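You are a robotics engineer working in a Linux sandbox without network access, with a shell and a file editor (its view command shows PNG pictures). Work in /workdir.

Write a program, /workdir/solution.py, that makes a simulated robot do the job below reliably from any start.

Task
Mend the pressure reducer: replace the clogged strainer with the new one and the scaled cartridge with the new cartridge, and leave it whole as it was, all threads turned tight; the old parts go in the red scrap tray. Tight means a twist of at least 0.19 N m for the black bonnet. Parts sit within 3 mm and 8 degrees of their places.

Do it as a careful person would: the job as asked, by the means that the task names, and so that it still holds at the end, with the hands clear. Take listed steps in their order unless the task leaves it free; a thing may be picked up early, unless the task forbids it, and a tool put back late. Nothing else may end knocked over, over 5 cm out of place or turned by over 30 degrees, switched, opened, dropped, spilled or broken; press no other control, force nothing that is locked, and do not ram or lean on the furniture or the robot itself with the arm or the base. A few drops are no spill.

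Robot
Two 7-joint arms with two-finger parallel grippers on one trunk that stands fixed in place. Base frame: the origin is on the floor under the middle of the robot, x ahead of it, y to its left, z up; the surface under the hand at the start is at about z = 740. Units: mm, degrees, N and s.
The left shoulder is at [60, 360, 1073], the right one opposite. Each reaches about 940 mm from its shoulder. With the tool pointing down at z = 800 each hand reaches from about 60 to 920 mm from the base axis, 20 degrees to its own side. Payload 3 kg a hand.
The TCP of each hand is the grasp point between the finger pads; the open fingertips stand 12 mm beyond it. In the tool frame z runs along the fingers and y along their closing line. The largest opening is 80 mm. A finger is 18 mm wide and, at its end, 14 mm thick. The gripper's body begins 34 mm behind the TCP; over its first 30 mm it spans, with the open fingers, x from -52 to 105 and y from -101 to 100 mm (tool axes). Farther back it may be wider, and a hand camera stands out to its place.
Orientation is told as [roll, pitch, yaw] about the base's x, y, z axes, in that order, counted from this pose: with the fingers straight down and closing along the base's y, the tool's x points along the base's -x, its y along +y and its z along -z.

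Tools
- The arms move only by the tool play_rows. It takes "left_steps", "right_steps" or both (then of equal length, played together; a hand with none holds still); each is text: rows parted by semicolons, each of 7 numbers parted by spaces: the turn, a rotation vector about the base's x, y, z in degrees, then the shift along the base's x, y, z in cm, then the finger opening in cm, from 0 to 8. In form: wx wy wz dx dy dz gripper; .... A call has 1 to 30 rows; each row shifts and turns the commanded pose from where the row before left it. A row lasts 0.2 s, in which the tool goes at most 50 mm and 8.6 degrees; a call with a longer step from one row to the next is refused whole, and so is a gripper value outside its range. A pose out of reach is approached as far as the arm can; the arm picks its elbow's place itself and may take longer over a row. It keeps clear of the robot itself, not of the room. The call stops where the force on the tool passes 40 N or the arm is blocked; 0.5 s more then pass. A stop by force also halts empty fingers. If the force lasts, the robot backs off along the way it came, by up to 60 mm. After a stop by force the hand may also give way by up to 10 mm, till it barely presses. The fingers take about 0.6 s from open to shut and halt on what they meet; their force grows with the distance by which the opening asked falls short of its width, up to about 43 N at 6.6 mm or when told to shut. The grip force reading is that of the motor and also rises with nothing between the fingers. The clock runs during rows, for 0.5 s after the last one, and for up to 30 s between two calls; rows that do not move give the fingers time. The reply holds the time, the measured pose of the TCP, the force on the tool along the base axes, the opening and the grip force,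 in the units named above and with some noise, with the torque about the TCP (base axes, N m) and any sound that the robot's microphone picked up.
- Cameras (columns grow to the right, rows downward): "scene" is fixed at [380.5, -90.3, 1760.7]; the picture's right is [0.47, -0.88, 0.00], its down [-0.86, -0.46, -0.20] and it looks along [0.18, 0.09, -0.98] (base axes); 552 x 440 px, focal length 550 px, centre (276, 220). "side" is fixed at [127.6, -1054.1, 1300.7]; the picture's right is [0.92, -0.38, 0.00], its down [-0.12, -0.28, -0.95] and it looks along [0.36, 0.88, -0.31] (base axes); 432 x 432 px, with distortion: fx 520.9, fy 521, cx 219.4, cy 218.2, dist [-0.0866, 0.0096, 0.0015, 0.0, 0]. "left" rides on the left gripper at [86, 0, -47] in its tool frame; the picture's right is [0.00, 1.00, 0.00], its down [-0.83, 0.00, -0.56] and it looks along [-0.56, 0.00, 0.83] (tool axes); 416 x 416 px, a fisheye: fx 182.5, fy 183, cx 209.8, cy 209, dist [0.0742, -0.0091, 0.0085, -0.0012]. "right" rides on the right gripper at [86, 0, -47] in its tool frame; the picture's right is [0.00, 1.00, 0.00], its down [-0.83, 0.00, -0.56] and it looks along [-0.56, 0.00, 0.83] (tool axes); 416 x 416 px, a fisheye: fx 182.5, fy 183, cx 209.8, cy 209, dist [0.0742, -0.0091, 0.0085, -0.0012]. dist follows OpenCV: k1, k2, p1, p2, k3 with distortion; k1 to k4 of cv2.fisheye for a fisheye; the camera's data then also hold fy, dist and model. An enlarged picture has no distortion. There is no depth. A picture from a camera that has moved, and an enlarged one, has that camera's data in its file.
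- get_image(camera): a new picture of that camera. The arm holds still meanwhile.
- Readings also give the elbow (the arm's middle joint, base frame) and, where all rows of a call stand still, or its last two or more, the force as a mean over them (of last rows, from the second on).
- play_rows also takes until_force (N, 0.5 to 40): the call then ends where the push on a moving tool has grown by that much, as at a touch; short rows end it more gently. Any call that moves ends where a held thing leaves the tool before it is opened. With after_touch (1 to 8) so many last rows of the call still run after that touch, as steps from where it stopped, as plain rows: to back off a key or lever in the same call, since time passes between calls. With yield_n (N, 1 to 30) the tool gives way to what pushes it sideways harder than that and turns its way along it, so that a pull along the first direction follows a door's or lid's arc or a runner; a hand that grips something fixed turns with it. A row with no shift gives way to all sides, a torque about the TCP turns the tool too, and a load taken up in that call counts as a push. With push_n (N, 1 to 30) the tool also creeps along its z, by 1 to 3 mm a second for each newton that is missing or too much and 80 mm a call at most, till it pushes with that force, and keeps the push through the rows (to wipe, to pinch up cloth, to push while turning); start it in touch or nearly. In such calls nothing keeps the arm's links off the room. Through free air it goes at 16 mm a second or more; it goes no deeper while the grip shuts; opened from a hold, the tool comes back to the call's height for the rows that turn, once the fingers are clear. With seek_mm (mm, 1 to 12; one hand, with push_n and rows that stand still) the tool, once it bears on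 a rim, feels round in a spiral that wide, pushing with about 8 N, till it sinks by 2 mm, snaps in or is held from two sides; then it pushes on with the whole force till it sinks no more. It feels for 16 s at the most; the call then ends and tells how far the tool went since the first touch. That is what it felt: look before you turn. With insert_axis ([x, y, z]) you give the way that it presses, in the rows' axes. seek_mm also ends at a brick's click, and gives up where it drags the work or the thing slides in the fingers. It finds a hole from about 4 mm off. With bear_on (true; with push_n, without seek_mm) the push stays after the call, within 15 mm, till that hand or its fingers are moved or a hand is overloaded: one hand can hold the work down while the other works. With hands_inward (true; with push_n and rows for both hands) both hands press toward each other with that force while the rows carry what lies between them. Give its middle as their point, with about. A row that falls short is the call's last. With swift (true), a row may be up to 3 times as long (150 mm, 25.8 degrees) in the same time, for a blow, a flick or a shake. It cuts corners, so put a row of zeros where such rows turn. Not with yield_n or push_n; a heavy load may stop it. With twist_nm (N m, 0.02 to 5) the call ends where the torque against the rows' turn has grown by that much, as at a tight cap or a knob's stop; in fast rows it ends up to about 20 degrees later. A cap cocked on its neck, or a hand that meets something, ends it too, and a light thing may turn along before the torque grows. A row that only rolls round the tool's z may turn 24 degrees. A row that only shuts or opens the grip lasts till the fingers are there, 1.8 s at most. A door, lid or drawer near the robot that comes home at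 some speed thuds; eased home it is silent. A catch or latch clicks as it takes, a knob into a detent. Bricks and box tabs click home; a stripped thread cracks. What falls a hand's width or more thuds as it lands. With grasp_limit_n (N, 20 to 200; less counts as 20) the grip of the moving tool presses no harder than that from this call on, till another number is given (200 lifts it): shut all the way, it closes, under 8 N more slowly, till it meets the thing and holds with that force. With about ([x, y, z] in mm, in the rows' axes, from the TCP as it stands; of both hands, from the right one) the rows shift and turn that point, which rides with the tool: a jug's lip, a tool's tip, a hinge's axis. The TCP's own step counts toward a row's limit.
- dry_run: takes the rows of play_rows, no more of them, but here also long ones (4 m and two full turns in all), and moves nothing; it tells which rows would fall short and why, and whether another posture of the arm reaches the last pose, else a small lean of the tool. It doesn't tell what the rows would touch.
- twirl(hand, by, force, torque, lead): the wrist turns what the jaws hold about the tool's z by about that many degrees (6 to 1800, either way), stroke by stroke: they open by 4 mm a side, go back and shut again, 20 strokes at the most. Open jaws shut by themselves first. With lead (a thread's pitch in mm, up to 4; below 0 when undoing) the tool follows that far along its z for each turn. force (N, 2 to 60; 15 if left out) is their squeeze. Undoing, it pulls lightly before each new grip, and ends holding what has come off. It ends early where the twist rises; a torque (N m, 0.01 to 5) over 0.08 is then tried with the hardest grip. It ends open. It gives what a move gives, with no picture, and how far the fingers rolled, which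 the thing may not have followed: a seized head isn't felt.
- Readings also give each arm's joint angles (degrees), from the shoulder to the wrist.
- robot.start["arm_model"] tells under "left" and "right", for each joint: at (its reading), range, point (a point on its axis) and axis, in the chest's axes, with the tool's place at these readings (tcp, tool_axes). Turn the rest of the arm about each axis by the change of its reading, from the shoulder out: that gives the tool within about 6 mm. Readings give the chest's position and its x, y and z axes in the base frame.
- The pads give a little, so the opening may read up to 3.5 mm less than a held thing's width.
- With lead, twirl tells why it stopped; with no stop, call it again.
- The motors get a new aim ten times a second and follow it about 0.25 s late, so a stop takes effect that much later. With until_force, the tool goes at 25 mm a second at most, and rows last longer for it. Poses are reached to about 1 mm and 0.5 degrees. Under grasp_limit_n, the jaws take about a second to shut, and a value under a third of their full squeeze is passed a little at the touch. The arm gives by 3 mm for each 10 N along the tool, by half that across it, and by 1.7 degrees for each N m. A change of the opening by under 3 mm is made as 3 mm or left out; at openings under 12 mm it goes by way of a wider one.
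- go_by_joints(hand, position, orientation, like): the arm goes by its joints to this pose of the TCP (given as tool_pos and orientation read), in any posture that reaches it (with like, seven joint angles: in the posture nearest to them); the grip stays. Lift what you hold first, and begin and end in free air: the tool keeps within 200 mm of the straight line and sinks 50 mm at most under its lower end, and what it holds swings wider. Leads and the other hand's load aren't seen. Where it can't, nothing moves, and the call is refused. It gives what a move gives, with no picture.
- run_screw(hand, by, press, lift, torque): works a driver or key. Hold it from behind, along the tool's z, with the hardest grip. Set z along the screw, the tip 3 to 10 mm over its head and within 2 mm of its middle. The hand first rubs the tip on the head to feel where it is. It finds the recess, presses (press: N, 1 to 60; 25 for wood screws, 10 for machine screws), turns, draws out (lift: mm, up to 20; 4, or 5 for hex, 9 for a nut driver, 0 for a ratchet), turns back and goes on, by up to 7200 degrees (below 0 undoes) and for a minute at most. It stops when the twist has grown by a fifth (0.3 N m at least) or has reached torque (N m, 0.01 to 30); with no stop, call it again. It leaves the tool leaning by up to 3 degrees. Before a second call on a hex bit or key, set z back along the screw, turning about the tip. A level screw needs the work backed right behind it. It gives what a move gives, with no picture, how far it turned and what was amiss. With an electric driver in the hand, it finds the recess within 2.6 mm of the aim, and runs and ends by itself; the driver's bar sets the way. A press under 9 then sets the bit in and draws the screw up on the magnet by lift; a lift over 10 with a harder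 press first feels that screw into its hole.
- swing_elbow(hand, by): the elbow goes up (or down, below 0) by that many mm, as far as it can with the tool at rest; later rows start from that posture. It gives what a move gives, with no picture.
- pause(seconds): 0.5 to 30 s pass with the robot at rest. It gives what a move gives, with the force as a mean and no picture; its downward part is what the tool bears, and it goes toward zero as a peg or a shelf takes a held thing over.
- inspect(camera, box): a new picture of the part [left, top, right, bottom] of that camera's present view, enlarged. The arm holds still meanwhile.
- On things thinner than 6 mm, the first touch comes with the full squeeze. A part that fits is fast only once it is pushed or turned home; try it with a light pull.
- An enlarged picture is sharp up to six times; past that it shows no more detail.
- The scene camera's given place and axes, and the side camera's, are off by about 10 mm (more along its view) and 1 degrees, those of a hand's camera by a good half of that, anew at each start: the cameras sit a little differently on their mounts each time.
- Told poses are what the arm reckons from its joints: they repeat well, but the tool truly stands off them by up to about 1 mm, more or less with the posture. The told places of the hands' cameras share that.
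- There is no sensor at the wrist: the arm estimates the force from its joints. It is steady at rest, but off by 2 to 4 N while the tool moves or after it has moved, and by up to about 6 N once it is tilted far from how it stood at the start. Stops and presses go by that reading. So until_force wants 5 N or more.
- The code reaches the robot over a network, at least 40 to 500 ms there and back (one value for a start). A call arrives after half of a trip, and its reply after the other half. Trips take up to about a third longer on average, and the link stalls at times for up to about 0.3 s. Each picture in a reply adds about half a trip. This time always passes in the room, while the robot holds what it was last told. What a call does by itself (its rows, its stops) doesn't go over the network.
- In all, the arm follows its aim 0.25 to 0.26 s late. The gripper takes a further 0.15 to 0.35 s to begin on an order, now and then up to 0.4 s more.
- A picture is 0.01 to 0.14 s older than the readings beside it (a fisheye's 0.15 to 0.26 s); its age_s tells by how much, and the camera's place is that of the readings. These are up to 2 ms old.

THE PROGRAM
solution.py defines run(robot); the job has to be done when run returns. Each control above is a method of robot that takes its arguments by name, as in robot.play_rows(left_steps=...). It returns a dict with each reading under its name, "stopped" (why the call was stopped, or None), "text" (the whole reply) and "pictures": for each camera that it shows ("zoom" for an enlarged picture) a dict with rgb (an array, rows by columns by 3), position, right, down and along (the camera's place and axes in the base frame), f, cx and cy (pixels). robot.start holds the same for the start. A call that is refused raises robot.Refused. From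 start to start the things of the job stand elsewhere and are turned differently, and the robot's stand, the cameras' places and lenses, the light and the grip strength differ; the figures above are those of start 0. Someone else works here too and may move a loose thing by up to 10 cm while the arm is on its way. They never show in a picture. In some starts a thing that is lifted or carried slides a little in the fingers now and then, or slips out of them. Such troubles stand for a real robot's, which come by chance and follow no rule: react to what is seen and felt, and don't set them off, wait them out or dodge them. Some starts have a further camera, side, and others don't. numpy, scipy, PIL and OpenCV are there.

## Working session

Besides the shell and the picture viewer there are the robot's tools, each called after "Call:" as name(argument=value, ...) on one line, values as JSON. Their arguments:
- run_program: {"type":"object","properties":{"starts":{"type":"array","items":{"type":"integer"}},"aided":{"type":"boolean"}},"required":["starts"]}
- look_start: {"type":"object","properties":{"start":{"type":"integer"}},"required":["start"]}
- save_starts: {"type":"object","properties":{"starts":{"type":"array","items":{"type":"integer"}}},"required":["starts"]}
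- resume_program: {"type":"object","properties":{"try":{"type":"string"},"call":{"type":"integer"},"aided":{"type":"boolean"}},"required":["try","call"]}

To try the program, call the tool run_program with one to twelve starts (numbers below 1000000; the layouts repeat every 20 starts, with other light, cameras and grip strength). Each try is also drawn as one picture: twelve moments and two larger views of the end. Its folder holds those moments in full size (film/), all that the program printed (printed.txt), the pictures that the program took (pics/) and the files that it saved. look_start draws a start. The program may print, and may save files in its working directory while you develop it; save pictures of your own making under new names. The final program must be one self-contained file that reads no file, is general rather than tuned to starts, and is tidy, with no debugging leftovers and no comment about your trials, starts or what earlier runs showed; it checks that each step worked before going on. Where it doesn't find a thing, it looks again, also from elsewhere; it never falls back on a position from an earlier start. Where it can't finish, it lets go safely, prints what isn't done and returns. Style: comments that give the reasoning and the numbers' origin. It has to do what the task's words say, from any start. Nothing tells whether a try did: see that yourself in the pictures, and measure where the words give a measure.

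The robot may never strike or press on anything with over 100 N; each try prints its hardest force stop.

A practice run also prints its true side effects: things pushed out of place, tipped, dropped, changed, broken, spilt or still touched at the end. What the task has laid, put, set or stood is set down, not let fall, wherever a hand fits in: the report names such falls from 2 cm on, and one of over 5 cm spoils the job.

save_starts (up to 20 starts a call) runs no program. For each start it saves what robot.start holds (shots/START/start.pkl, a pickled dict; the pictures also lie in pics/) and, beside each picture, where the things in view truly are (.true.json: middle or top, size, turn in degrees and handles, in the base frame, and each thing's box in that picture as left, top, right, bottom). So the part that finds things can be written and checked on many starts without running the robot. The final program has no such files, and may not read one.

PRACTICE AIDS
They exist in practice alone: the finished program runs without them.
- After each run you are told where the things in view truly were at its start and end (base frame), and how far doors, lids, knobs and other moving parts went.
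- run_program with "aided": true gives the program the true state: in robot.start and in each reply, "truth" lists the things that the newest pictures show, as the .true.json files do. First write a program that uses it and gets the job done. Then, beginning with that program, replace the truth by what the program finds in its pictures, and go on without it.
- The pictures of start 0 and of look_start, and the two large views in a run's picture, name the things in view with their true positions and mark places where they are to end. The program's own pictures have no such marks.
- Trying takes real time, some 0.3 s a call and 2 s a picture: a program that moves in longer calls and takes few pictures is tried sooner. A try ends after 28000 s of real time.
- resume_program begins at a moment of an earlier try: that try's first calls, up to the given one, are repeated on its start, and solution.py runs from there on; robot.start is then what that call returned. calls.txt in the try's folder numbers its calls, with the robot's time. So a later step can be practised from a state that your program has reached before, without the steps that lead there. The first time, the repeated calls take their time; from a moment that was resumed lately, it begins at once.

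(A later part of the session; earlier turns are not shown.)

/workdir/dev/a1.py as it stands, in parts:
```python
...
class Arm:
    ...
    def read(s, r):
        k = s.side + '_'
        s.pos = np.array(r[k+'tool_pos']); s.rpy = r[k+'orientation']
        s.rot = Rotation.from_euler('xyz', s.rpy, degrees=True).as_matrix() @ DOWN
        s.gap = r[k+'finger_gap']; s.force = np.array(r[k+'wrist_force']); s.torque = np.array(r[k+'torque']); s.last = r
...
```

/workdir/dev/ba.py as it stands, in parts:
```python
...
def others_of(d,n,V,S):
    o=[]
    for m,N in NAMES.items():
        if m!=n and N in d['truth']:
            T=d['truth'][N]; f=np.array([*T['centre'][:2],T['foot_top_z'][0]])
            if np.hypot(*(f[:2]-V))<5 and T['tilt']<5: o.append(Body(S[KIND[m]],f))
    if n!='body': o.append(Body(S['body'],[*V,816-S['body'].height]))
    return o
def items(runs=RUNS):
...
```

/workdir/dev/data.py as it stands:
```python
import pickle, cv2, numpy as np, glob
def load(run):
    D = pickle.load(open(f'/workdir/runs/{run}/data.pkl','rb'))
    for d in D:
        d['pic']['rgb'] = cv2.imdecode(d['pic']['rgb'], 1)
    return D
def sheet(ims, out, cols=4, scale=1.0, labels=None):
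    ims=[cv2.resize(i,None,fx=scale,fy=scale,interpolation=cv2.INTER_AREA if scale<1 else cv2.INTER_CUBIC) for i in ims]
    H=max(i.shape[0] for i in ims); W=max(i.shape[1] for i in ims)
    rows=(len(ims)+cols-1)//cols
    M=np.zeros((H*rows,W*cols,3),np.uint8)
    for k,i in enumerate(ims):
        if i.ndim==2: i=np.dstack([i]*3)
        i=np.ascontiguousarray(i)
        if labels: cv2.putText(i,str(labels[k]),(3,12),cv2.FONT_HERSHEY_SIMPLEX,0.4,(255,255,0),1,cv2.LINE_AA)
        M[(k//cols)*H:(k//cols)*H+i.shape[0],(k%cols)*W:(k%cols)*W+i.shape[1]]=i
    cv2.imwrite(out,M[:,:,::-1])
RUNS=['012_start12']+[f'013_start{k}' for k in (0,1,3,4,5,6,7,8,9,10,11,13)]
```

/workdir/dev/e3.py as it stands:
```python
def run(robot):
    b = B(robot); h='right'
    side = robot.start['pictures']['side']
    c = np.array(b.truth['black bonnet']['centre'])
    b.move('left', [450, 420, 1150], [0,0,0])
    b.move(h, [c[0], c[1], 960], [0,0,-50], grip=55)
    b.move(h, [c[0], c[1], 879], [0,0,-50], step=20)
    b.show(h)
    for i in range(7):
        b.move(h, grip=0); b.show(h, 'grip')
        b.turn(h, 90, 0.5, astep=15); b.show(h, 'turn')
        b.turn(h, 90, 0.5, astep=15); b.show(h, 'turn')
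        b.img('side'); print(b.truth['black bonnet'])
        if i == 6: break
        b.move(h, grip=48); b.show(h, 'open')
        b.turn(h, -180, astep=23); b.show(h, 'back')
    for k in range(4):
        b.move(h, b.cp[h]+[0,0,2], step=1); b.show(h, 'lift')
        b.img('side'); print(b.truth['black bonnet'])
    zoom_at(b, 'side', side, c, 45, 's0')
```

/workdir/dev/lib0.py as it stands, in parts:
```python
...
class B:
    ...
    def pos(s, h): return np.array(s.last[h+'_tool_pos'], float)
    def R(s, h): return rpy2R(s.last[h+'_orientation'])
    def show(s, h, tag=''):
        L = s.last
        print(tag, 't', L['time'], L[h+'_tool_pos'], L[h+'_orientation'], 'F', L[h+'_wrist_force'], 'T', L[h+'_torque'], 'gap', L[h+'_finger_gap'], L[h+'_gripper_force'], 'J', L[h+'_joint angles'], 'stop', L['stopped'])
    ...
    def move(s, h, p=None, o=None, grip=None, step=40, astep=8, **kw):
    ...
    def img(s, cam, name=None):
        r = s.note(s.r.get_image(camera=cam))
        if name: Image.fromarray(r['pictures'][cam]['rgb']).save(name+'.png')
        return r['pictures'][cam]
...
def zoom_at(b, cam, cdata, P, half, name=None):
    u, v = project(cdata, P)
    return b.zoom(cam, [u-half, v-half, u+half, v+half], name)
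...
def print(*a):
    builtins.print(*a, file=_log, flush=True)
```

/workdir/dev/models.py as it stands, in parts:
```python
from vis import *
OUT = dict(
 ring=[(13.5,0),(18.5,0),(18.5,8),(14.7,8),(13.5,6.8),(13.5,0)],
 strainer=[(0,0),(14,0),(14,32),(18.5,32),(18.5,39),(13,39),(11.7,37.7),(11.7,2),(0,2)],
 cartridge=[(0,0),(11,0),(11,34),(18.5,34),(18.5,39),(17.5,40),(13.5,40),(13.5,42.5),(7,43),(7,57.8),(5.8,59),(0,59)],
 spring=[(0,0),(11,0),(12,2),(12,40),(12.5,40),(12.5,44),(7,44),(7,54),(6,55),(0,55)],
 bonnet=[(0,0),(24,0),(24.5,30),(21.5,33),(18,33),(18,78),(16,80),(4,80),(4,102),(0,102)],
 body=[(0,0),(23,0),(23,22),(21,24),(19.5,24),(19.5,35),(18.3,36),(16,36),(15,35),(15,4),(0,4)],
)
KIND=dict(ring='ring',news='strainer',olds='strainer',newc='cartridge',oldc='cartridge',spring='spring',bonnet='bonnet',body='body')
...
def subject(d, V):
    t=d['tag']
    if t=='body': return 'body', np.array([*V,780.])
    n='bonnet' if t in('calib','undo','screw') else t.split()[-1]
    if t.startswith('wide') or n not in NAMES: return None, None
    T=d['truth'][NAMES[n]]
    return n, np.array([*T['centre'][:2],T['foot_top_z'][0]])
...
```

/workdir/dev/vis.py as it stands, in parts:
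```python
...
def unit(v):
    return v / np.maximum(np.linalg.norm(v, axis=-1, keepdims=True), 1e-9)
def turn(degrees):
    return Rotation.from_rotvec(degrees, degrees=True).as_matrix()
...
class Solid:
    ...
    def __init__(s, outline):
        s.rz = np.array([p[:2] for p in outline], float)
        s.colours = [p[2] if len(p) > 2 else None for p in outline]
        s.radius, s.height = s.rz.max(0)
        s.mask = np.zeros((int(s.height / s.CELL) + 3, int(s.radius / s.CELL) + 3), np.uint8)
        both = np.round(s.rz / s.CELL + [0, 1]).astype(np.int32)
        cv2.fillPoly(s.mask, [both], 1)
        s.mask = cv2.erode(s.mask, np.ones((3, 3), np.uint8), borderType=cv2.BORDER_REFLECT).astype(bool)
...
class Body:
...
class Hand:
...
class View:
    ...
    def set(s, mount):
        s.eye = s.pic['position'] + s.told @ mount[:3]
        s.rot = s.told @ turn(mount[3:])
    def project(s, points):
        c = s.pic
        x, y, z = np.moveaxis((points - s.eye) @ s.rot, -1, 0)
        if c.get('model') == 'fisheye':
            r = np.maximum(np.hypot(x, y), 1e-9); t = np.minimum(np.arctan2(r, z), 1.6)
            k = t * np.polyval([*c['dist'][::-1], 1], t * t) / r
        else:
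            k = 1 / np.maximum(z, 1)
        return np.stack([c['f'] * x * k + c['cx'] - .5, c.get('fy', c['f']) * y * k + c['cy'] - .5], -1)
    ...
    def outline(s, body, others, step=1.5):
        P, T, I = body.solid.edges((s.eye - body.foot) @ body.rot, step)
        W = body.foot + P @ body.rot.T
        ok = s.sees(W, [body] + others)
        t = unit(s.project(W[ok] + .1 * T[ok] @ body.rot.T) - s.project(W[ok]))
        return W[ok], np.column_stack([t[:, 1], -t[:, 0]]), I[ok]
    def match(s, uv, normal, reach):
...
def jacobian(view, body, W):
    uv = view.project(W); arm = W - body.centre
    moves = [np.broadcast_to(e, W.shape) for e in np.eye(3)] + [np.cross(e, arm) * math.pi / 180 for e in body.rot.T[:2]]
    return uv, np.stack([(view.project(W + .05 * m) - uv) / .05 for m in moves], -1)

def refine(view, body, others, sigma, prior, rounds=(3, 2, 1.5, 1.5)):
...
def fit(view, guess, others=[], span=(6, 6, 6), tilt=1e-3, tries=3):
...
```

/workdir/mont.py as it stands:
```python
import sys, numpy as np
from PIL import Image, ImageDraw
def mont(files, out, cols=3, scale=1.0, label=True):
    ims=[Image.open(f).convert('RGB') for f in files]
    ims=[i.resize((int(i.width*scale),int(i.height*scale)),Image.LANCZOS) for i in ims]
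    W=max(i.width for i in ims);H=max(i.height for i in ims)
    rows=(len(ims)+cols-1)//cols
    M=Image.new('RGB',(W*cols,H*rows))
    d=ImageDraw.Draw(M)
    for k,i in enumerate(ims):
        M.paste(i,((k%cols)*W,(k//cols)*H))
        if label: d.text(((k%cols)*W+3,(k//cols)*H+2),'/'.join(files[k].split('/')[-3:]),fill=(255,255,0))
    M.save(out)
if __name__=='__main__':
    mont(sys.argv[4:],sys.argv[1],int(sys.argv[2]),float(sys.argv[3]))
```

View /tmp/a.png

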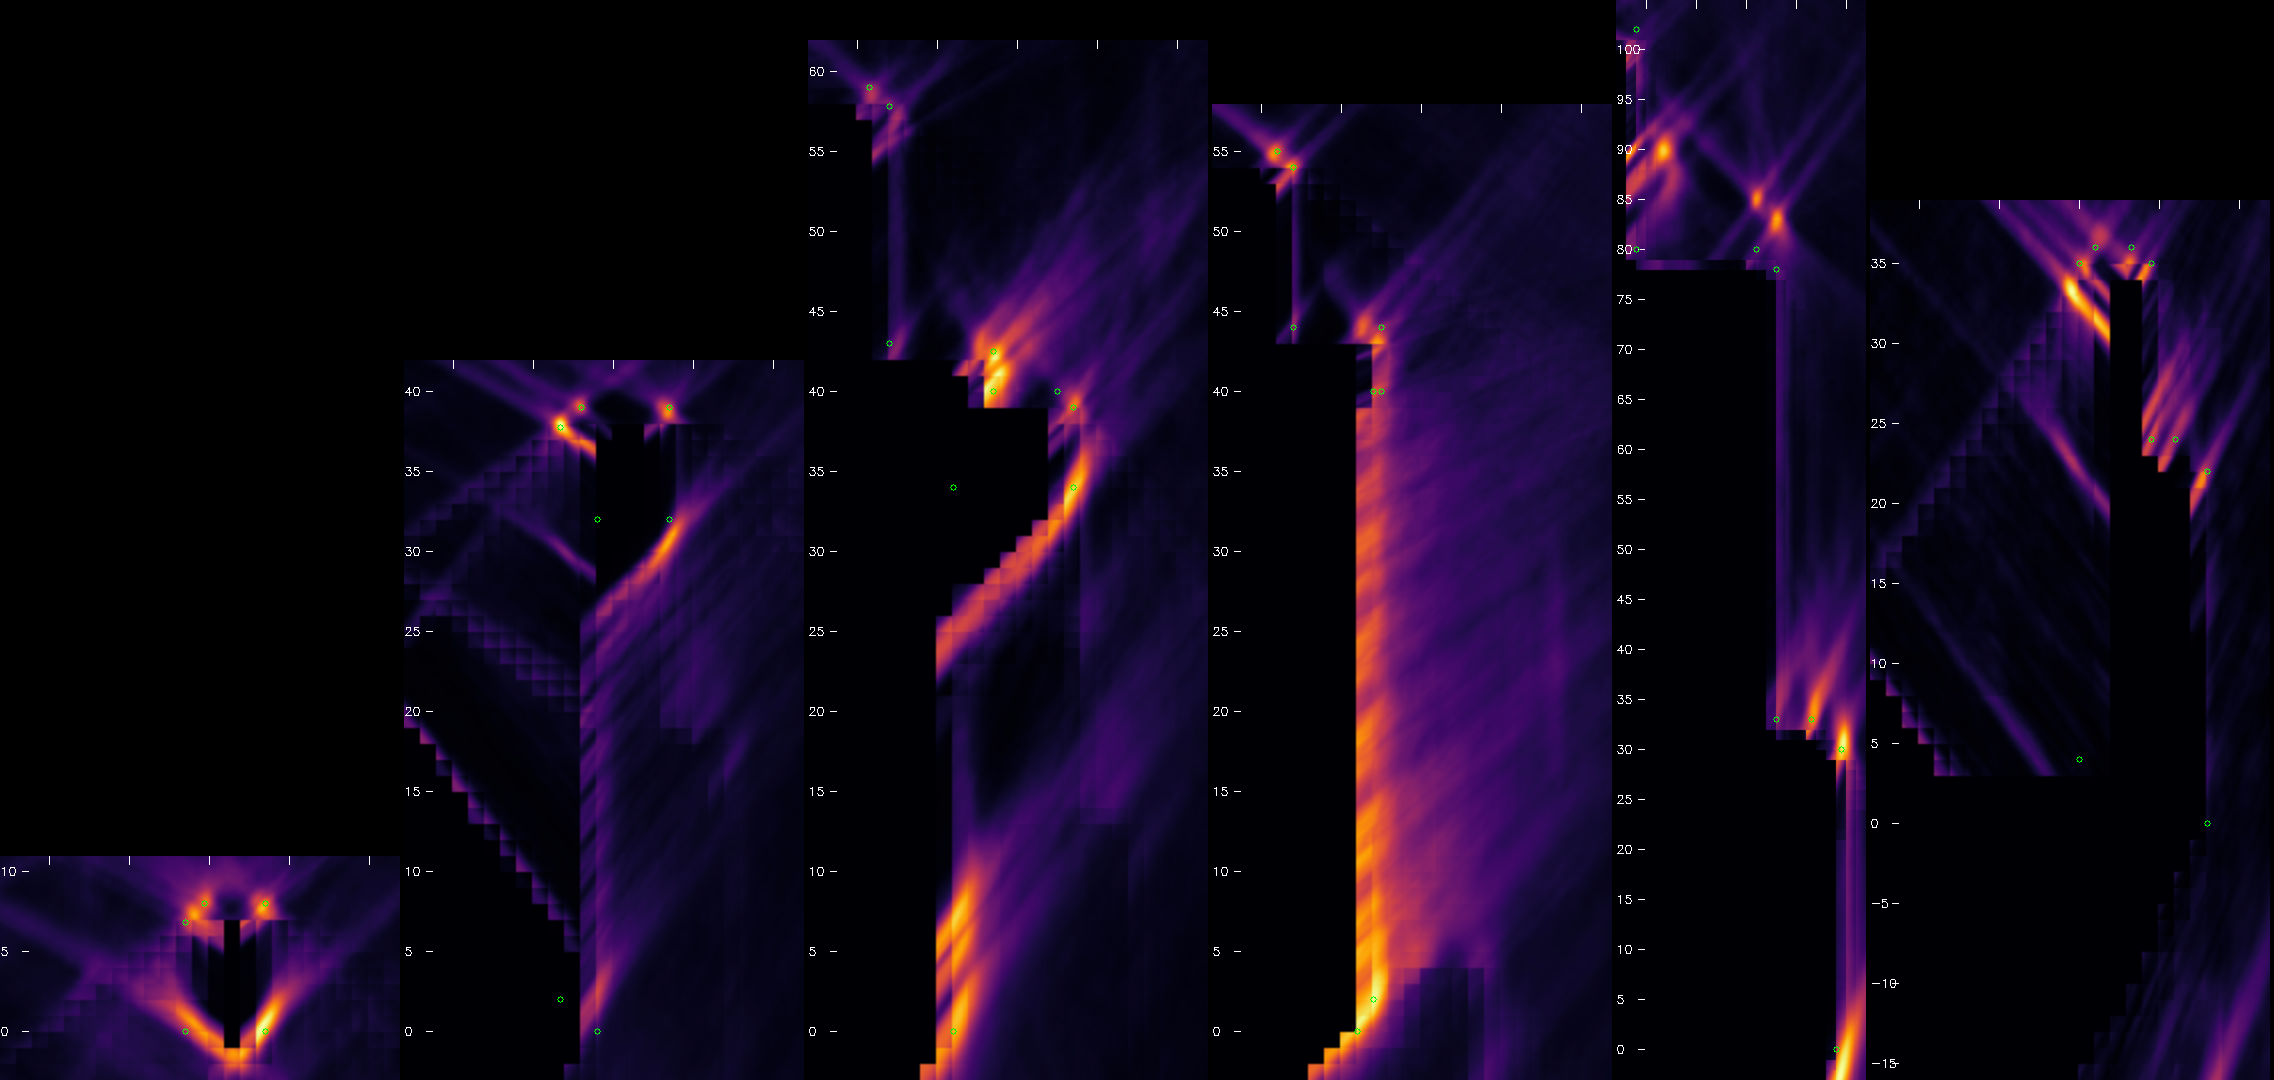

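```bash
cd /workdir/dev; python - <<'E'
import re
s=open('models.py').read()
new='''OUT = dict(
 ring=[(14,0.6),(18.4,0.4),(18.4,7.7),(14.9,8),(14,7.2),(14,0.6)],
 strainer=[(0,0),(13.8,1.2),(13.8,31),(18.5,31),(18.5,38.7),(12.9,39),(11.7,37.8),(11.7,31),(0,31)],
 cartridge=[(0,0),(11.3,1),(11.3,34),(18.5,34),(18.5,39.4),(13.6,40),(13.6,42.2),(12.8,43),(7.3,43),(7.3,57.4),(5.9,59),(0,59)],
 spring=[(0,0),(11.8,1.4),(12,40),(12.3,40.2),(12.3,43),(11.4,44),(7,44),(7,54),(5.9,55),(0,55)],
 bonnet=[(0,0),(24.5,0),(24.5,31),(21.7,34),(18,34),(18,83),(16,85),(7,85),(7,90),(3.8,90),(3.8,100),(0,100)],
 body=[(0,0),(23,0),(23,38),(21,40),(19.3,40),(19.3,51),(18.3,52),(16.2,52),(15,50.5),(15,36),(0,36)],
)'''
s=re.sub(r'OUT = dict\(.*?\n\)',new,s,flags=re.S).replace("np.array([*V,780.])","np.array([*V,764.])")
open('models.py','w').write(s)
E
cat > ba2.py <<'E'
from ba import *
import json
out={k:np.array(v,float) for k,v in OUT.items()}
if os.path.exists('out.pkl') and 'fresh' not in sys.argv: out=pickle.load(open('out.pkl','rb'))
out0={k:np.array(v,float) for k,v in OUT.items()}
mounts=pickle.load(open('mounts.pkl','rb'))
L=[it for it in items() if it['d']['tag'] not in('screw','undo')]
base={};N=0
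for k in out: base[k]=N; N+=2*len(out[k])
rb={r:N+6*i for i,r in enumerate(RUNS)}; N+=6*len(RUNS); NG=N
FIX=dict(ring=[(3,1)],strainer=[(5,1),(3,0),(4,0)],cartridge=[(10,1),(3,0),(4,0)],spring=[(8,1)],bonnet=[(1,1)],body=[(7,1)])
for rnd in range(int(sys.argv[1])):
    S={k:Solid(v) for k,v in out.items()}
    for k in S: S[k].height=out0[k][:,1].max()
    H=np.zeros((NG,NG)); g=np.zeros(NG); res=[]
    for it in L:
        d=it['d']; kind=KIND[it['n']]
        v=View(d['pic'],mounts[it['run']],Hand(d['pos'],d['rot'],d['gap']))
        o=others_of(d,it['n'],it['V'],S); tb=Body(S[kind],it['f'])
        if 'b' not in it: b,sc=fit(v,tb,o,span=(5,5,5))
        else: b,sc=refine(v,Body(S[kind],it['b']),o,[3,3,3,1e-3,1e-3],tb,(2,1.5))
        it['b']=b.foot; it['sc']=sc
        e=(b.foot-it['f']); res.append((it['run'],it['n'],d['tag'],sc,*(e@d['rot'])))
        if sc<.2 or np.linalg.norm(e)>6: del it['b']; continue
        W,n,I=v.outline(b,o); uv,J=jacobian(v,b,W); off,merit=v.match(uv,n,2)
        A=(n[:,:,None]*J).sum(1)[:,:3]; w=.3*merit/(1+(off/.8)**2)**2
        P=np.zeros((len(W),NG)); rad=unit((W-b.foot)*[1,1,0]); ar=(A*rad).sum(1); az=A[:,2]; i=np.arange(len(W)); k=I[:,0].astype(int); t=I[:,1]
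        k1=np.minimum(k+1,len(out[kind])-1)
        if kind=='ring': k[k==5]=0; k1[k1==5]=0
        for kk,tt in((k,1-t),(k1,t)):
            np.add.at(P,(i,base[kind]+2*kk),ar*tt); np.add.at(P,(i,base[kind]+2*kk+1),az*tt)
        m=mounts[it['run']]
        for j in range(6):
            v.set(m+np.eye(6)[j]*.01); P[:,rb[it['run']]+j]=((v.project(W)-uv)*n).sum(1)/.01
        K=np.eye(3)/.6**2/(1+(e@e)/4)
        Hpp=A.T@(A*w[:,None])+K; gp=A.T@(w*off)-K@e; Hgp=P.T@(A*w[:,None])
        X=Hgp@np.linalg.inv(Hpp)
        H+=P.T@(P*w[:,None])-X@Hgp.T; g+=P.T@(w*off)-X@gp
    for k in out:
        sg=np.full(out[k].shape,.3)
        for a,c in FIX[k]: sg[a,c]=.003
        sl=slice(base[k],base[k]+out[k].size); kk=1/sg.ravel()**2
        H[sl,sl]+=np.diag(kk); g[sl]+=kk*(out0[k]-out[k]).ravel()
    for r in RUNS:
        sl=slice(rb[r],rb[r]+6); kk=1/np.array([5,5,10,.4,.4,.4])**2; H[sl,sl]+=np.diag(kk); g[sl]-=kk*mounts[r]
    x=np.linalg.solve(H,g)
    for k in out: out[k]=out[k]+x[base[k]:base[k]+out[k].size].reshape(-1,2)
    out['ring'][5]=out['ring'][0]
    for r in RUNS: mounts[r]=mounts[r]+x[rb[r]:rb[r]+6]
    print('round',rnd,'mean score',np.mean([r[3] for r in res]).round(3),'rms',np.sqrt(np.mean([np.square(r[4:]) for r in res],0)).round(2),flush=True)
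for k in out: print(k,[tuple(map(float,p)) for p in out[k].round(2)])
for r in RUNS: print(r,mounts[r].round(2))
for tag in sorted({r[2] for r in res},key=lambda t:t.split()[::-1]):
    a=np.array([r[3:] for r in res if r[2]==tag]); print('%-15s'%tag,len(a),'sc',a[:,0].mean().round(2),a[:,0].min().round(2),'mean',a[:,1:].mean(0).round(2),'sd',a[:,1:].std(0).round(2))
pickle.dump(out,open('out.pkl','wb')); pickle.dump(mounts,open('mounts.pkl','wb'))
E
export OMP_NUM_THREADS=1 OPENBLAS_NUM_THREADS=1; time python ba.py; time python ba2.py 5 fresh
```

```text
012_start12 [ 2.34  3.32  4.01  0.42 -0.1  -0.04] 22 1.04
013_start0 [ 0.38  3.25 -6.94  0.11  0.12  0.03] 7 0.47
013_start1 [ -1.83   1.33 -14.08   0.69  -0.32  -0.27] 22 1.14
013_start3 [ 0.5  -0.44  1.42  0.11 -0.08 -0.15] 12 0.79
013_start4 [ 0.19 -3.95  6.94  0.05 -0.11 -0.13] 6 0.4
013_start5 [-2.62  1.78 -3.5   0.5   0.04  0.07] 22 0.75
013_start6 [-1.31  2.57  4.    0.5  -0.26 -0.4 ] 22 0.75
013_start7 [-2.07  0.43 -1.18  0.55  0.04  0.03] 22 0.88
013_start8 [ 1.45  2.52  9.27  0.46  0.02 -0.11] 23 0.85
013_start9 [-1.98  1.67 -6.39  0.53  0.09  0.14] 22 0.79
013_start10 [-2.54  1.87 11.02 -0.55 -0.34 -0.25] 18 1.13
013_start11 [ -0.89  -0.44 -12.21   0.75  -0.29  -0.23] 22 0.8
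013_start13 [ 1.61  4.81 -2.29  0.53 -0.15 -0.28] 22 1.13
round 0 mean score 0.573 rms [1.24 0.48 1.4 ]
round 1 mean score 0.515 rms [0.91 0.45 0.92]
round 2 mean score 0.549 rms [0.68 0.42 0.72]
round 3 mean score 0.576 rms [0.63 0.4  0.67]
round 4 mean score 0.586 rms [0.61 0.4  0.65]
ring [(14.3, 0.48), (18.63, 0.37), (18.62, 7.47), (14.78, 8.0), (14.11, 7.06), (14.3, 0.48)]
strainer [(0.0, 0.0), (13.83, 1.81), (13.9, 31.0), (18.5, 30.5), (18.5, 38.58), (12.98, 39.0), (11.81, 37.78), (11.67, 30.93), (0.0, 31.0)]
cartridge [(0.0, 0.0), (11.26, 2.31), (11.46, 34.0), (18.5, 34.89), (18.5, 39.75), (13.55, 40.29), (13.65, 42.28), (12.65, 43.4), (7.4, 43.21), (7.46, 57.45), (5.97, 59.0), (0.0, 59.0)]
spring [(0.0, 0.0), (11.67, 3.29), (11.87, 40.2), (12.07, 40.38), (12.25, 43.05), (11.28, 44.17), (6.82, 44.06), (6.91, 53.95), (5.91, 55.0), (0.0, 55.0)]
bonnet [(0.0, 0.0), (24.08, 0.0), (24.41, 32.36), (21.48, 35.65), (17.83, 35.61), (17.87, 83.92), (15.94, 86.01), (6.82, 85.99), (6.69, 90.88), (3.95, 91.34), (3.88, 100.69), (0.0, 100.0)]
body [(0.0, 0.0), (22.29, 0.06), (22.46, 37.73), (20.52, 39.87), (19.1, 40.09), (18.91, 50.68), (18.13, 51.5), (16.0, 52.0), (14.45, 50.21), (14.91, 35.95), (0.0, 36.0)]
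012_start12 [ 3.47  3.41  3.9   0.24 -0.63 -0.29]
013_start0 [ 0.39  4.42 -6.78  0.28  0.11  0.02]
013_start1 [ -2.12   1.33 -15.47   0.29  -0.26  -0.25]
013_start3 [ 0.87 -1.07  1.4  -0.55 -0.24 -0.21]
013_start4 [ 0.36 -3.45  6.94  0.01 -0.19 -0.16]
013_start5 [-3.3   1.3  -3.41  0.07  0.27  0.17]
013_start6 [-0.69  2.58  3.79  0.28 -0.6  -0.5 ]
013_start7 [-2.52 -0.15 -1.38  0.12  0.12  0.1 ]
013_start8 [0.87 1.93 9.38 0.04 0.29 0.07]
013_start9 [-1.97  1.58 -6.81  0.26  0.13  0.14]
013_start10 [-2.68  4.48 15.58  0.34 -0.3  -0.23]
013_start11 [  0.08  -0.87 -13.08   0.32  -0.77  -0.43]
013_start13 [ 2.07  4.64 -2.19  0.27 -0.38 -0.37]
body            11 sc 0.49 0.46 mean [ 0.52 -0.02  0.74] sd [0.3  0.17 0.15]
after bonnet    21 sc 0.65 0.58 mean [-0.48 -0.01 -0.47] sd [0.44 0.42 0.25]
at bonnet       9 sc 0.64 0.61 mean [-0.91  0.   -0.06] sd [0.39 0.33 0.23]
before bonnet   9 sc 0.62 0.6 mean [-0.41 -0.09 -0.47] sd [0.5  0.26 0.1 ]
down bonnet     20 sc 0.65 0.53 mean [-0.67  0.07 -0.06] sd [0.56 0.45 0.24]
gripped bonnet  9 sc 0.63 0.6 mean [-0.68  0.2   0.08] sd [0.43 0.46 0.22]
lifted bonnet   20 sc 0.63 0.28 mean [-0.81  0.09 -0.18] sd [0.6  0.46 0.9 ]
over bonnet     20 sc 0.62 0.27 mean [-0.63  0.14 -0.27] sd [0.7  0.53 0.69]
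calib           78 sc 0.64 0.32 mean [-0.58  0.   -0.73] sd [0.63 0.4  0.67]
after newc      10 sc 0.76 0.41 mean [ 0.38  0.06 -0.39] sd [0.46 0.31 0.2 ]
at newc         10 sc 0.73 0.69 mean [-0.03 -0.03  0.6 ] sd [0.4  0.37 0.39]
before newc     10 sc 0.69 0.3 mean [ 0.31 -0.2  -0.33] sd [0.38 0.33 0.34]
down newc       10 sc 0.72 0.52 mean [0.12 0.12 0.59] sd [0.47 0.31 0.28]
gripped newc    7 sc 0.71 0.68 mean [-0.21 -0.09  0.8 ] sd [0.3  0.3  0.15]
lifted newc     7 sc 0.71 0.69 mean [-0.29 -0.43  0.81] sd [0.29 0.31 0.33]
over newc       7 sc 0.72 0.65 mean [-0.28 -0.1   0.7 ] sd [0.24 0.37 0.5 ]
after news      10 sc 0.73 0.38 mean [ 0.61 -0.22 -0.98] sd [0.36 0.43 0.26]
at news         11 sc 0.57 0.34 mean [ 0.38 -0.13  0.03] sd [0.35 0.35 0.57]
before news     11 sc 0.72 0.64 mean [ 0.53 -0.26 -1.05] sd [0.41 0.49 0.24]
down news       8 sc 0.57 0.4 mean [0.46 0.   0.31] sd [0.32 0.33 0.26]
gripped news    10 sc 0.61 0.56 mean [ 0.38 -0.06  0.17] sd [0.37 0.39 0.16]
lifted news     10 sc 0.57 0.49 mean [ 0.31 -0.4   0.11] sd [0.66 0.43 0.43]
over news       7 sc 0.64 0.58 mean [0.46 0.1  0.13] sd [0.33 0.22 0.38]
after oldc      11 sc 0.63 0.61 mean [ 0.5   0.01 -0.51] sd [0.19 0.42 0.22]
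at oldc         11 sc 0.68 0.63 mean [0.35 0.1  0.31] sd [0.41 0.18 0.45]
before oldc     11 sc 0.63 0.34 mean [ 0.62 -0.   -0.56] sd [0.37 0.17 0.33]
down oldc       10 sc 0.65 0.6 mean [0.32 0.02 0.52] sd [0.17 0.46 0.27]
gripped oldc    10 sc 0.61 0.34 mean [0.3  0.03 0.45] sd [0.27 0.32 0.19]
lifted oldc     9 sc 0.72 0.67 mean [0.11 0.05 0.46] sd [0.57 0.35 0.22]
over oldc       10 sc 0.67 0.6 mean [0.2  0.11 0.44] sd [0.42 0.33 0.45]
after olds      11 sc 0.64 0.6 mean [ 0.64  0.15 -0.75] sd [0.2  0.39 0.26]
at olds         11 sc 0.66 0.31 mean [0.44 0.22 0.33] sd [0.31 0.26 0.4 ]
before olds     11 sc 0.7 0.37 mean [ 0.58 -0.01 -0.53] sd [0.27 0.22 0.39]
down olds       9 sc 0.51 0.26 mean [0.5  0.17 0.49] sd [0.24 0.42 0.26]
gripped olds    9 sc 0.59 0.29 mean [0.35 0.02 0.34] sd [0.33 0.35 0.25]
lifted olds     9 sc 0.62 0.58 mean [ 0.12 -0.02  0.37] sd [0.35 0.38 0.18]
over olds       8 sc 0.56 0.47 mean [ 0.47 -0.05  0.3 ] sd [0.33 0.5  0.25]
after ring      20 sc 0.73 0.39 mean [ 0.22 -0.19 -0.38] sd [0.43 0.45 0.32]
at ring         21 sc 0.68 0.25 mean [0.05 0.05 0.31] sd [0.53 0.38 0.72]
before ring     22 sc 0.73 0.0 mean [ 0.09 -0.11 -0.35] sd [0.33 0.32 0.33]
down ring       20 sc 0.73 0.36 mean [ 0.19 -0.13  0.25] sd [0.45 0.46 0.21]
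gripped ring    21 sc 0.67 0.27 mean [ 0.17 -0.01  0.32] sd [0.52 0.44 0.22]
lifted ring     21 sc 0.71 0.62 mean [-0.04 -0.1   0.45] sd [0.41 0.33 0.36]
over ring       20 sc 0.69 0.59 mean [-0.35 -0.1   0.61] sd [0.38 0.37 0.31]
after spring    20 sc 0.35 0.0 mean [0.01 0.01 0.06] sd [0.39 0.35 0.33]
at spring       21 sc 0.25 0.0 mean [-0.1   0.1  -0.09] sd [0.46 0.32 0.72]
before spring   21 sc 0.28 0.0 mean [0.03 0.05 0.06] sd [0.36 0.18 0.22]
down spring     20 sc 0.32 0.0 mean [ 0.05  0.14 -0.11] sd [0.51 0.42 0.58]
gripped spring  21 sc 0.22 0.0 mean [-0.04  0.17 -0.16] sd [0.33 0.47 0.55]
lifted spring   21 sc 0.24 0.0 mean [-0.11  0.19 -0.25] sd [0.37 0.43 0.51]
over spring     20 sc 0.31 0.0 mean [-0.15  0.14  0.14] sd [0.6  0.39 0.72]
real	0m33.962s
user	0m30.786s
sys	0m2.033s

real	2m30.898s
user	2m28.753s
sys	0m1.058s
```

```bash
cd /workdir/dev; python - <<'E'
import pickle
for k in range(0,20,3):
    s=pickle.load(open(f'../shots/{k}/start.pkl','rb')); p=s['pictures']['right']; print(k,p['f'],p['fy'],p['cx'],p['cy'],p['dist'], s['pictures']['scene']['f'])
from ba import *
out=pickle.load(open('out.pkl','rb')); mounts=pickle.load(open('mounts.pkl','rb'))
S={k:Solid(v) for k,v in out.items()}
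L=[it for it in items(RUNS[2:3]) if it['n']=='spring']
for it in L[:4]:
    d=it['d']; v=View(d['pic'],mounts[it['run']],Hand(d['pos'],d['rot'],d['gap']))
    o=others_of(d,it['n'],it['V'],S); tb=Body(S['spring'],it['f'])
    print(d['tag'],len(v.outline(tb,o)[0]),fit(v,tb,o,span=(5,5,5))[1])
print(out['spring'])
E
```

```text
0 182.5 183.0 209.8 209.0 [ 0.0742 -0.0091  0.0085 -0.0012] 550.5
3 182.5 183.0 209.8 209.0 [ 0.0742 -0.0091  0.0085 -0.0012] 546.3
6 182.5 183.0 209.8 209.0 [ 0.0742 -0.0091  0.0085 -0.0012] 604.4
9 182.5 183.0 209.8 209.0 [ 0.0742 -0.0091  0.0085 -0.0012] 507.0
12 182.5 183.0 209.8 209.0 [ 0.0742 -0.0091  0.0085 -0.0012] 524.0
15 182.5 183.0 209.8 209.0 [ 0.0742 -0.0091  0.0085 -0.0012] 604.4
18 182.5 183.0 209.8 209.0 [ 0.0742 -0.0091  0.0085 -0.0012] 462.1
before spring 12 0
at spring 0 0
gripped spring 0 0
lifted spring 0 0
[[ 0.          0.        ]
 [11.66820186  3.28846269]
 [11.86691805 40.19834754]
 [12.07243353 40.38158034]
 [12.24946021 43.0505407 ]
 [11.2762424  44.17454822]
 [ 6.8158039  44.05608621]
 [ 6.9088658  53.95311495]
 [ 5.90871664 54.99977045]
 [ 0.         55.        ]]
```

```bash
cd /workdir/dev; sed -i 's/int(s.height \/ s.CELL) + 3, int(s.radius \/ s.CELL) + 3/int(s.height \/ s.CELL) + 5, int(s.radius \/ s.CELL) + 4/' vis.py
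python - <<'E'
s=open('vis.py').read()
s=s.replace("s.rot = s.told @ turn(mount[3:])","s.rot = s.told @ turn(mount[3:6]); s.k = 1 + (mount[6] / 100 if len(mount) > 6 else 0)").replace("k = 1 / np.maximum(z, 1)","k = s.k / np.maximum(z, 1)")
open('vis.py','w').write(s)
s=open('ba2.py').read()
s=s.replace("N+6*i","N+7*i").replace("N+=6*len","N+=7*len").replace("range(6)","range(7)").replace("np.eye(6)","np.eye(7)").replace("rb[r]+6","rb[r]+7").replace("[5,5,10,.4,.4,.4]","[5,5,10,.4,.4,.4,FS]")
s=s.replace("L=[it","FS=float(sys.argv[2]); mounts={r:np.r_[m,0][:7] for r,m in mounts.items()}\nL=[it")
s=s.replace("strainer=[(5,1),(3,0),(4,0)],cartridge=[(10,1),(3,0),(4,0)]","strainer=[(5,1)],cartridge=[(10,1)]").replace("bonnet=[(1,1)]","bonnet=[]").replace("sg=np.full(out[k].shape,.3)","sg=np.full(out[k].shape,.5)")
open('ba2.py','w').write(s)
E
export OMP_NUM_THREADS=1 OPENBLAS_NUM_THREADS=1; time python ba2.py 7 1.5 | grep -v -E "^(at|down|gripped|lifted) "
```

```text
round 0 mean score 0.646 rms [0.63 0.42 0.67]
round 1 mean score 0.638 rms [0.47 0.42 0.47]
round 2 mean score 0.646 rms [0.46 0.42 0.41]
round 3 mean score 0.648 rms [0.45 0.42 0.4 ]
round 4 mean score 0.647 rms [0.45 0.42 0.4 ]
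round 5 mean score 0.649 rms [0.45 0.42 0.4 ]
round 6 mean score 0.651 rms [0.44 0.42 0.4 ]
ring [(14.49, 0.64), (19.0, 0.33), (19.01, 7.6), (15.22, 8.0), (14.39, 7.19), (14.49, 0.64)]
strainer [(0.0, 0.0), (14.14, 1.05), (14.18, 31.0), (18.99, 30.33), (19.0, 38.58), (13.33, 39.0), (12.09, 37.78), (12.06, 30.05), (0.0, 31.0)]
cartridge [(0.0, 0.0), (11.58, 1.5), (11.6, 34.0), (18.9, 34.47), (18.95, 39.45), (13.8, 39.92), (13.94, 41.98), (12.92, 43.12), (7.57, 42.96), (7.62, 57.47), (6.09, 59.0), (0.0, 59.0)]
spring [(0.0, 0.0), (11.94, 2.98), (12.07, 39.83), (12.38, 40.21), (12.5, 42.87), (11.49, 44.03), (6.94, 43.87), (7.03, 53.94), (6.01, 55.0), (0.0, 55.0)]
bonnet [(0.0, 0.0), (24.4, 0.13), (24.73, 32.63), (21.75, 35.94), (18.05, 36.06), (18.13, 84.71), (16.17, 86.82), (6.86, 86.9), (6.63, 91.66), (4.15, 92.39), (3.88, 101.39), (0.0, 100.0)]
body [(0.0, 0.0), (22.54, -0.23), (22.8, 37.4), (20.81, 39.51), (19.43, 39.87), (19.21, 50.51), (18.43, 51.38), (15.98, 52.0), (14.73, 50.01), (14.95, 36.0), (0.0, 36.0)]
012_start12 [ 3.67  2.74  1.75  0.11 -0.7  -0.25  0.09]
013_start0 [ 0.3   4.46 -8.26  0.17  0.12  0.02 -0.42]
013_start1 [ -2.19   0.24 -17.67   0.11  -0.23  -0.26  -0.06]
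013_start3 [ 1.01 -2.03 -0.95 -0.73 -0.29 -0.16  0.23]
013_start4 [ 0.37 -3.42  4.87 -0.09 -0.19 -0.16  0.02]
013_start5 [-3.46  0.53 -5.59 -0.09  0.3   0.18  0.03]
013_start6 [-0.81  1.9   1.26  0.18 -0.57 -0.56  0.43]
013_start7 [-2.58 -0.87 -3.99  0.    0.13  0.12  0.43]
013_start8 [ 0.69  1.29  7.17 -0.08  0.38  0.01  0.27]
013_start9 [-2.07  0.68 -8.89  0.06  0.16  0.14 -0.12]
013_start10 [-2.93  3.95 13.17  0.39 -0.19 -0.29  0.3 ]
013_start11 [  0.18  -1.82 -15.32   0.14  -0.81  -0.4   -0.05]
013_start13 [ 2.07  3.8  -4.46  0.08 -0.37 -0.4   0.05]
body            11 sc 0.52 0.5 mean [ 0.79 -0.02  0.64] sd [0.26 0.18 0.19]
after bonnet    21 sc 0.63 0.58 mean [-0.08 -0.01  0.04] sd [0.4  0.42 0.21]
before bonnet   9 sc 0.62 0.6 mean [-0.01 -0.09  0.07] sd [0.48 0.27 0.1 ]
over bonnet     20 sc 0.64 0.56 mean [-0.17  0.12 -0.28] sd [0.57 0.54 0.24]
calib           78 sc 0.63 0.26 mean [-0.17 -0.01 -0.2 ] sd [0.5  0.4  0.37]
after newc      10 sc 0.74 0.71 mean [-0.04  0.06  0.2 ] sd [0.39 0.31 0.14]
before newc     10 sc 0.73 0.68 mean [ 0.   -0.2   0.16] sd [0.43 0.34 0.22]
over newc       7 sc 0.72 0.68 mean [-0.49 -0.09  0.36] sd [0.19 0.37 0.52]
after news      10 sc 0.71 0.66 mean [-0.03 -0.21  0.02] sd [0.27 0.42 0.16]
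before news     11 sc 0.72 0.7 mean [-0.05 -0.27 -0.03] sd [0.33 0.49 0.24]
over news       7 sc 0.63 0.59 mean [ 0.15  0.08 -0.16] sd [0.32 0.21 0.38]
after oldc      11 sc 0.64 0.62 mean [ 0.27  0.01 -0.04] sd [0.23 0.43 0.17]
before oldc     11 sc 0.62 0.58 mean [ 0.17 -0.01  0.03] sd [0.24 0.19 0.22]
over oldc       10 sc 0.67 0.61 mean [ 0.19  0.11 -0.13] sd [0.46 0.32 0.38]
after olds      11 sc 0.64 0.61 mean [0.09 0.16 0.19] sd [0.22 0.4  0.23]
before olds     11 sc 0.7 0.67 mean [-0.06  0.    0.33] sd [0.22 0.23 0.13]
over olds       8 sc 0.57 0.5 mean [ 0.23 -0.06 -0.09] sd [0.33 0.52 0.21]
after ring      20 sc 0.75 0.39 mean [ 0.05 -0.2   0.11] sd [0.4  0.45 0.35]
before ring     22 sc 0.72 0.0 mean [ 0.01 -0.11  0.1 ] sd [0.29 0.32 0.27]
over ring       20 sc 0.68 0.61 mean [-0.07 -0.11  0.1 ] sd [0.34 0.38 0.29]
after spring    20 sc 0.64 0.55 mean [ 0.05 -0.17  0.04] sd [0.49 0.58 0.35]
before spring   21 sc 0.66 0.56 mean [0.04 0.06 0.01] sd [0.44 0.23 0.25]
over spring     20 sc 0.58 0.24 mean [-0.24  0.01  0.17] sd [0.53 0.46 0.69]
real	3m7.701s
user	3m6.481s
sys	0m0.963s
```

```bash
cd /workdir; python - <<'E'
import pickle
s=pickle.load(open('shots/2/start.pkl','rb')); print(s['arm_model']['right']); print(s.keys())
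E
cat > dev/e10.py <<'E'
exec(open('/workdir/dev/lib0.py').read()) if False else None
E
cat dev/lib0.py > solution.py; cat >> solution.py <<'E'
import pickle
def run(robot):
    b=B(robot); out=[]
    b.move('right',[560,-120,1050],[0,0,0],grip=40)
    b.move('left',[560,230,1050],[0,0,0])
    b.move('left',[560,200,1100],[0,0,90])
    b.move('left',[560,200,1160],[0,-50,90]); b.move('left',[560,200,1160],[0,-50,90]); b.show('left')
    for k,o in enumerate(([0,0,0],[0,0,90],[0,0,180])):
        b.move('right',None,o); b.move('right',None,o); b.show('right')
        p=b.img('left','w%d'%k); z=zoom_at(b,'left',p,b.pos('right')+[0,0,90],110,'z%d'%k); out.append((p,z,b.pos('right'),b.R('right')))
    pickle.dump(out,open('hand.pkl','wb'))
E
```

```text
{'at': [5.6, -13.74, 4.79, 128.14, 1.22, 65.62, 9.74], 'range': [[-164.0, 164.0], [-99.0, 99.0], [-164.0, 164.0], [6.0, 174.0], [-164.0, 164.0], [-33.0, 179.0], [-209.0, 119.0]], 'point': [[60.0, -360.0, 0.0], [60.0, -360.0, 0.0], [-14.7, -367.3, 307.0], [64.1, -352.7, 326.5], [442.0, -286.0, 242.8], [442.0, -286.0, 242.8], [528.6, -271.2, 135.7]], 'axis': [[0.0, 0.0, 1.0], [-0.0976, 0.9952, 0.0], [-0.2365, -0.0232, 0.9714], [-0.178, 0.9838, -0.0198], [0.8973, 0.154, -0.4136], [-0.1693, 0.9856, -0.0004], [-0.0009, -0.0006, -1.0]], 'slides': [False, False, False, False, False, False, False], 'tcp': [528.5, -271.2, 35.7], 'tool_axes': [[-1.0, -0.0001, 0.0009], [-0.0001, 1.0, -0.0006], [-0.0009, -0.0006, -1.0]]}
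dict_keys(['stopped', 'text', 'time', 'left_tool_pos', 'left_orientation', 'left_wrist_force', 'left_torque', 'left_finger_gap', 'left_gripper_force', 'left_joint angles', 'left_elbow', 'right_tool_pos', 'right_orientation', 'right_wrist_force', 'right_torque', 'right_finger_gap', 'right_gripper_force', 'right_joint angles', 'right_elbow', 'chest position', 'chest axes', 'pictures', 'arm_model'])
```

```bash
cd /workdir; python mont.py /tmp/a.png 2 2 start0/pics/000_side.png shots/3/pics/000_side.png 2>&1 || python mont.py /tmp/a.png 1 2 start0/pics/000_side.png
```

```text
(no output)
```

View /tmp/a.png

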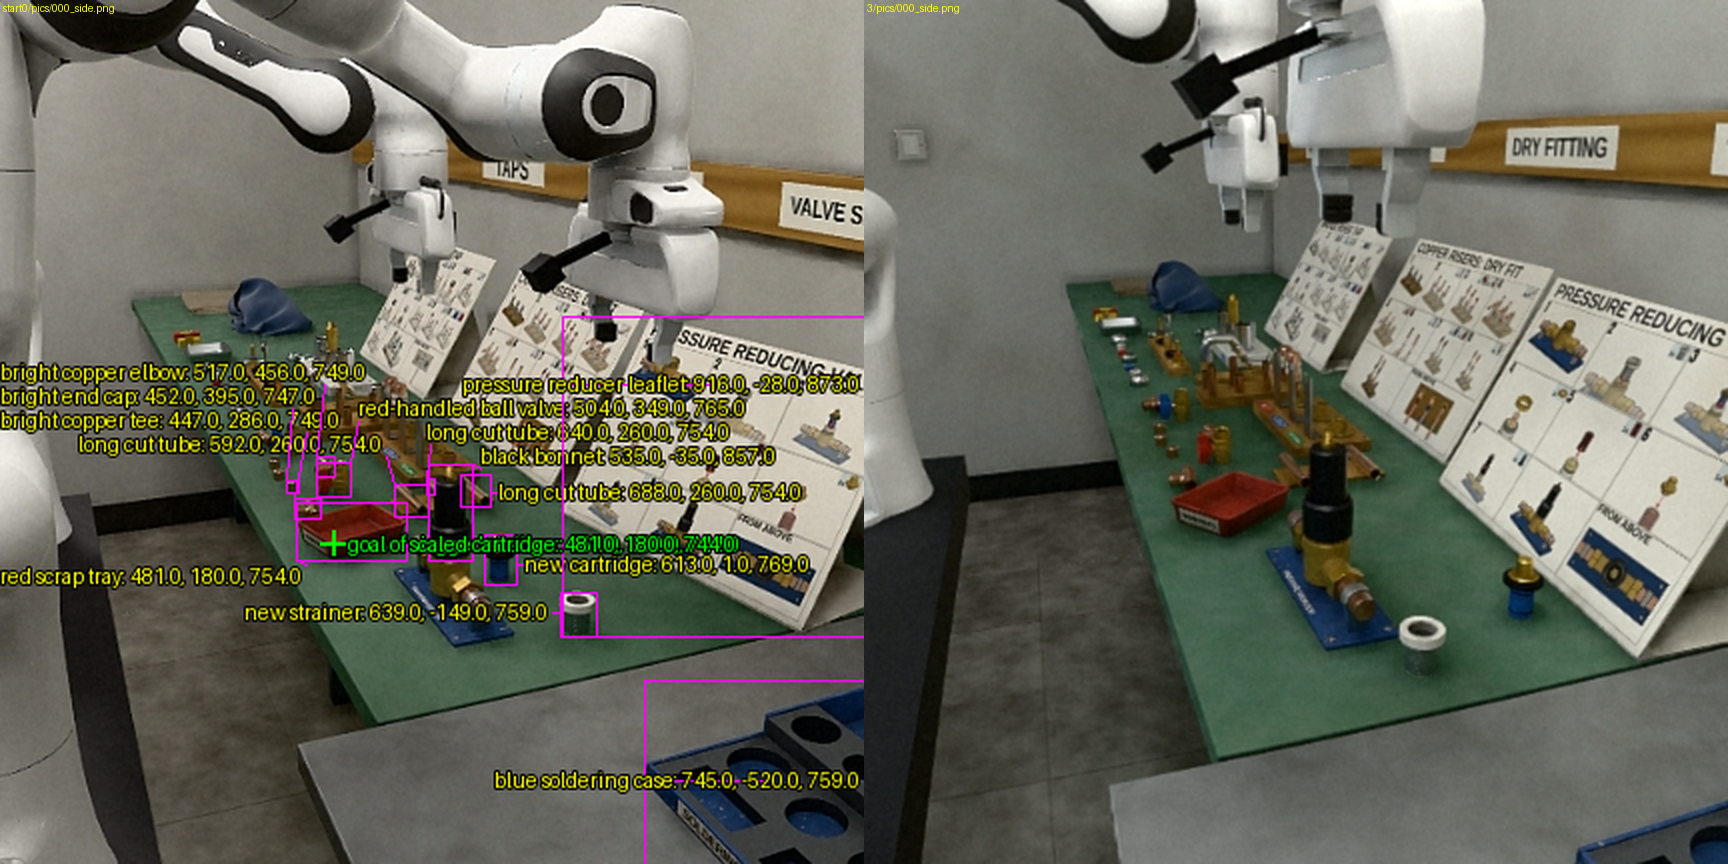

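```bash
cd /workdir; cat dev/lib0.py > solution.py; cat >> solution.py <<'E'
import pickle
def run(robot):
    b=B(robot); out=[]
    b.move('right',[540,-120,1050],[0,0,0],grip=40)
    b.move('left',[540,260,1100],[0,0,0])
    b.move('left',None,[0,0,-90])
    b.move('left',[540,190,1130],[0,-70,-90]); b.move('left',None,[0,-70,-90]); b.show('left')
    for k,o in enumerate(([0,0,0],[0,0,90],[0,0,-90])):
        b.move('right',None,o); b.move('right',None,o); b.show('right')
        p=b.img('left','w%d'%k); z=zoom_at(b,'left',p,b.pos('right')+[0,0,80],75,'z%d'%k); out.append((p,z,b.pos('right'),b.R('right')))
    pickle.dump(out,open('hand.pkl','wb'))
E
```

```text
(no output)
```

Call:
run_program(starts=[2], aided=true)

```text
start 2: the program ran to its end; ended at 24 s after 17 calls; force stops 0; side effects: none; picture: runs/014_start2/film.png
truly, at the start (base frame, mm): new strainer middle [450.0, -10.0, 759.0], turned 8.0 degrees; new cartridge middle [617.0, -148.0, 769.0], turned 52.0 degrees; black bonnet middle [535.0, -35.0, 857.0], turned -90.0 degrees; scrap top [464.0, 152.0, 744.0], turned -99.0 degrees; red scrap tray middle [464.0, 152.0, 754.0], turned -99.0 degrees; bright copper tee middle [447.0, 286.0, 749.0], turned 175.0 degrees; red-handled ball valve middle [504.0, 349.0, 765.0], turned -84.0 degrees; long cut tube middle [592.0, 260.0, 754.0], turned 0.0 degrees
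truly, at the end (base frame, mm): new strainer middle [450.0, -10.0, 759.0], turned 8.0 degrees; new cartridge middle [617.0, -148.0, 769.0], turned 52.0 degrees; black bonnet middle [535.0, -35.0, 857.0], turned -90.0 degrees; scrap top [464.0, 152.0, 744.0], turned -99.0 degrees; pressure reducer leaflet middle [828.0, -24.0, 873.0], turned -96.0 degrees; long cut tube middle [592.0, 260.0, 754.0], turned 0.0 degrees; red scrap tray middle [464.0, 152.0, 754.0], turned -99.0 degrees; long cut tube middle [640.0, 260.0, 754.0], turned 0.0 degrees; red-handled ball valve middle [504.0, 349.0, 765.0], turned -84.0 degrees; bright copper tee middle [447.0, 286.0, 749.0], turned 175.0 degrees; long cut tube middle [688.0, 260.0, 754.0], turned 0.0 degrees; bright end cap middle [452.0, 395.0, 747.0], turned 90.0 degrees
```

```bash
cd /workdir/dev; cat ../runs/014_start2/log.txt; python - <<'E'
from data import *; from vis import *
out=pickle.load(open('../runs/014_start2/hand.pkl','rb')); ims=[]
for k,(p,z,pos,R) in enumerate(out):
    v=View(z); im=cv2.resize(z['rgb'],None,fx=1.5,fy=1.5,interpolation=cv2.INTER_CUBIC)
    ax=1 if k==0 else 0
    ax=int(np.argmax(abs(R[0,:2])))
    for a in range(-120,121,20):
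        for b in range(-220,21,20):
            q=np.zeros(3); q[ax]=a; q[2]=b
            u=(v.project(pos+R@q)+.5)*1.5; cv2.circle(im,tuple(u.astype(int)),2,(255,0,0) if a%100==0 or b%100==0 else (0,255,0),-1)
    ims.append(im)
sheet(ims,'/tmp/a.png',3)
E
```

```text
 t 9.5 [540.4, 190.0, 1129.5] [-0.1, -70.1, -90.2] F [0.2, 0.9, -0.4] T [-0.14, -0.22, 0.14] gap 80.1 0.1 J [19.0, -7.1, -19.3, 131.5, 71.1, 77.9, -122.8] stop None
 t 11.2 [539.4, -120.4, 1049.5] [0.0, 0.0, 0.0] F [-0.6, 0.3, 0.7] T [-0.14, -0.02, 0.06] gap 40.0 0.0 J [12.3, -0.7, 14.3, 122.7, 0.2, 58.1, 26.4] stop None
 t 16.0 [539.7, -120.4, 1049.8] [-0.1, -0.2, 89.9] F [0.0, -1.3, 0.7] T [0.02, 0.07, 0.06] gap 40.0 0.1 J [12.9, -0.8, 13.6, 122.8, 0.4, 57.8, -63.7] stop None
 t 22.9 [539.5, -120.1, 1049.6] [0.0, 0.1, -90.1] F [0.3, 1.4, 0.6] T [-0.23, 0.08, 0.07] gap 40.0 0.0 J [11.8, -0.8, 14.8, 122.7, 0.3, 57.9, 116.5] stop None
```

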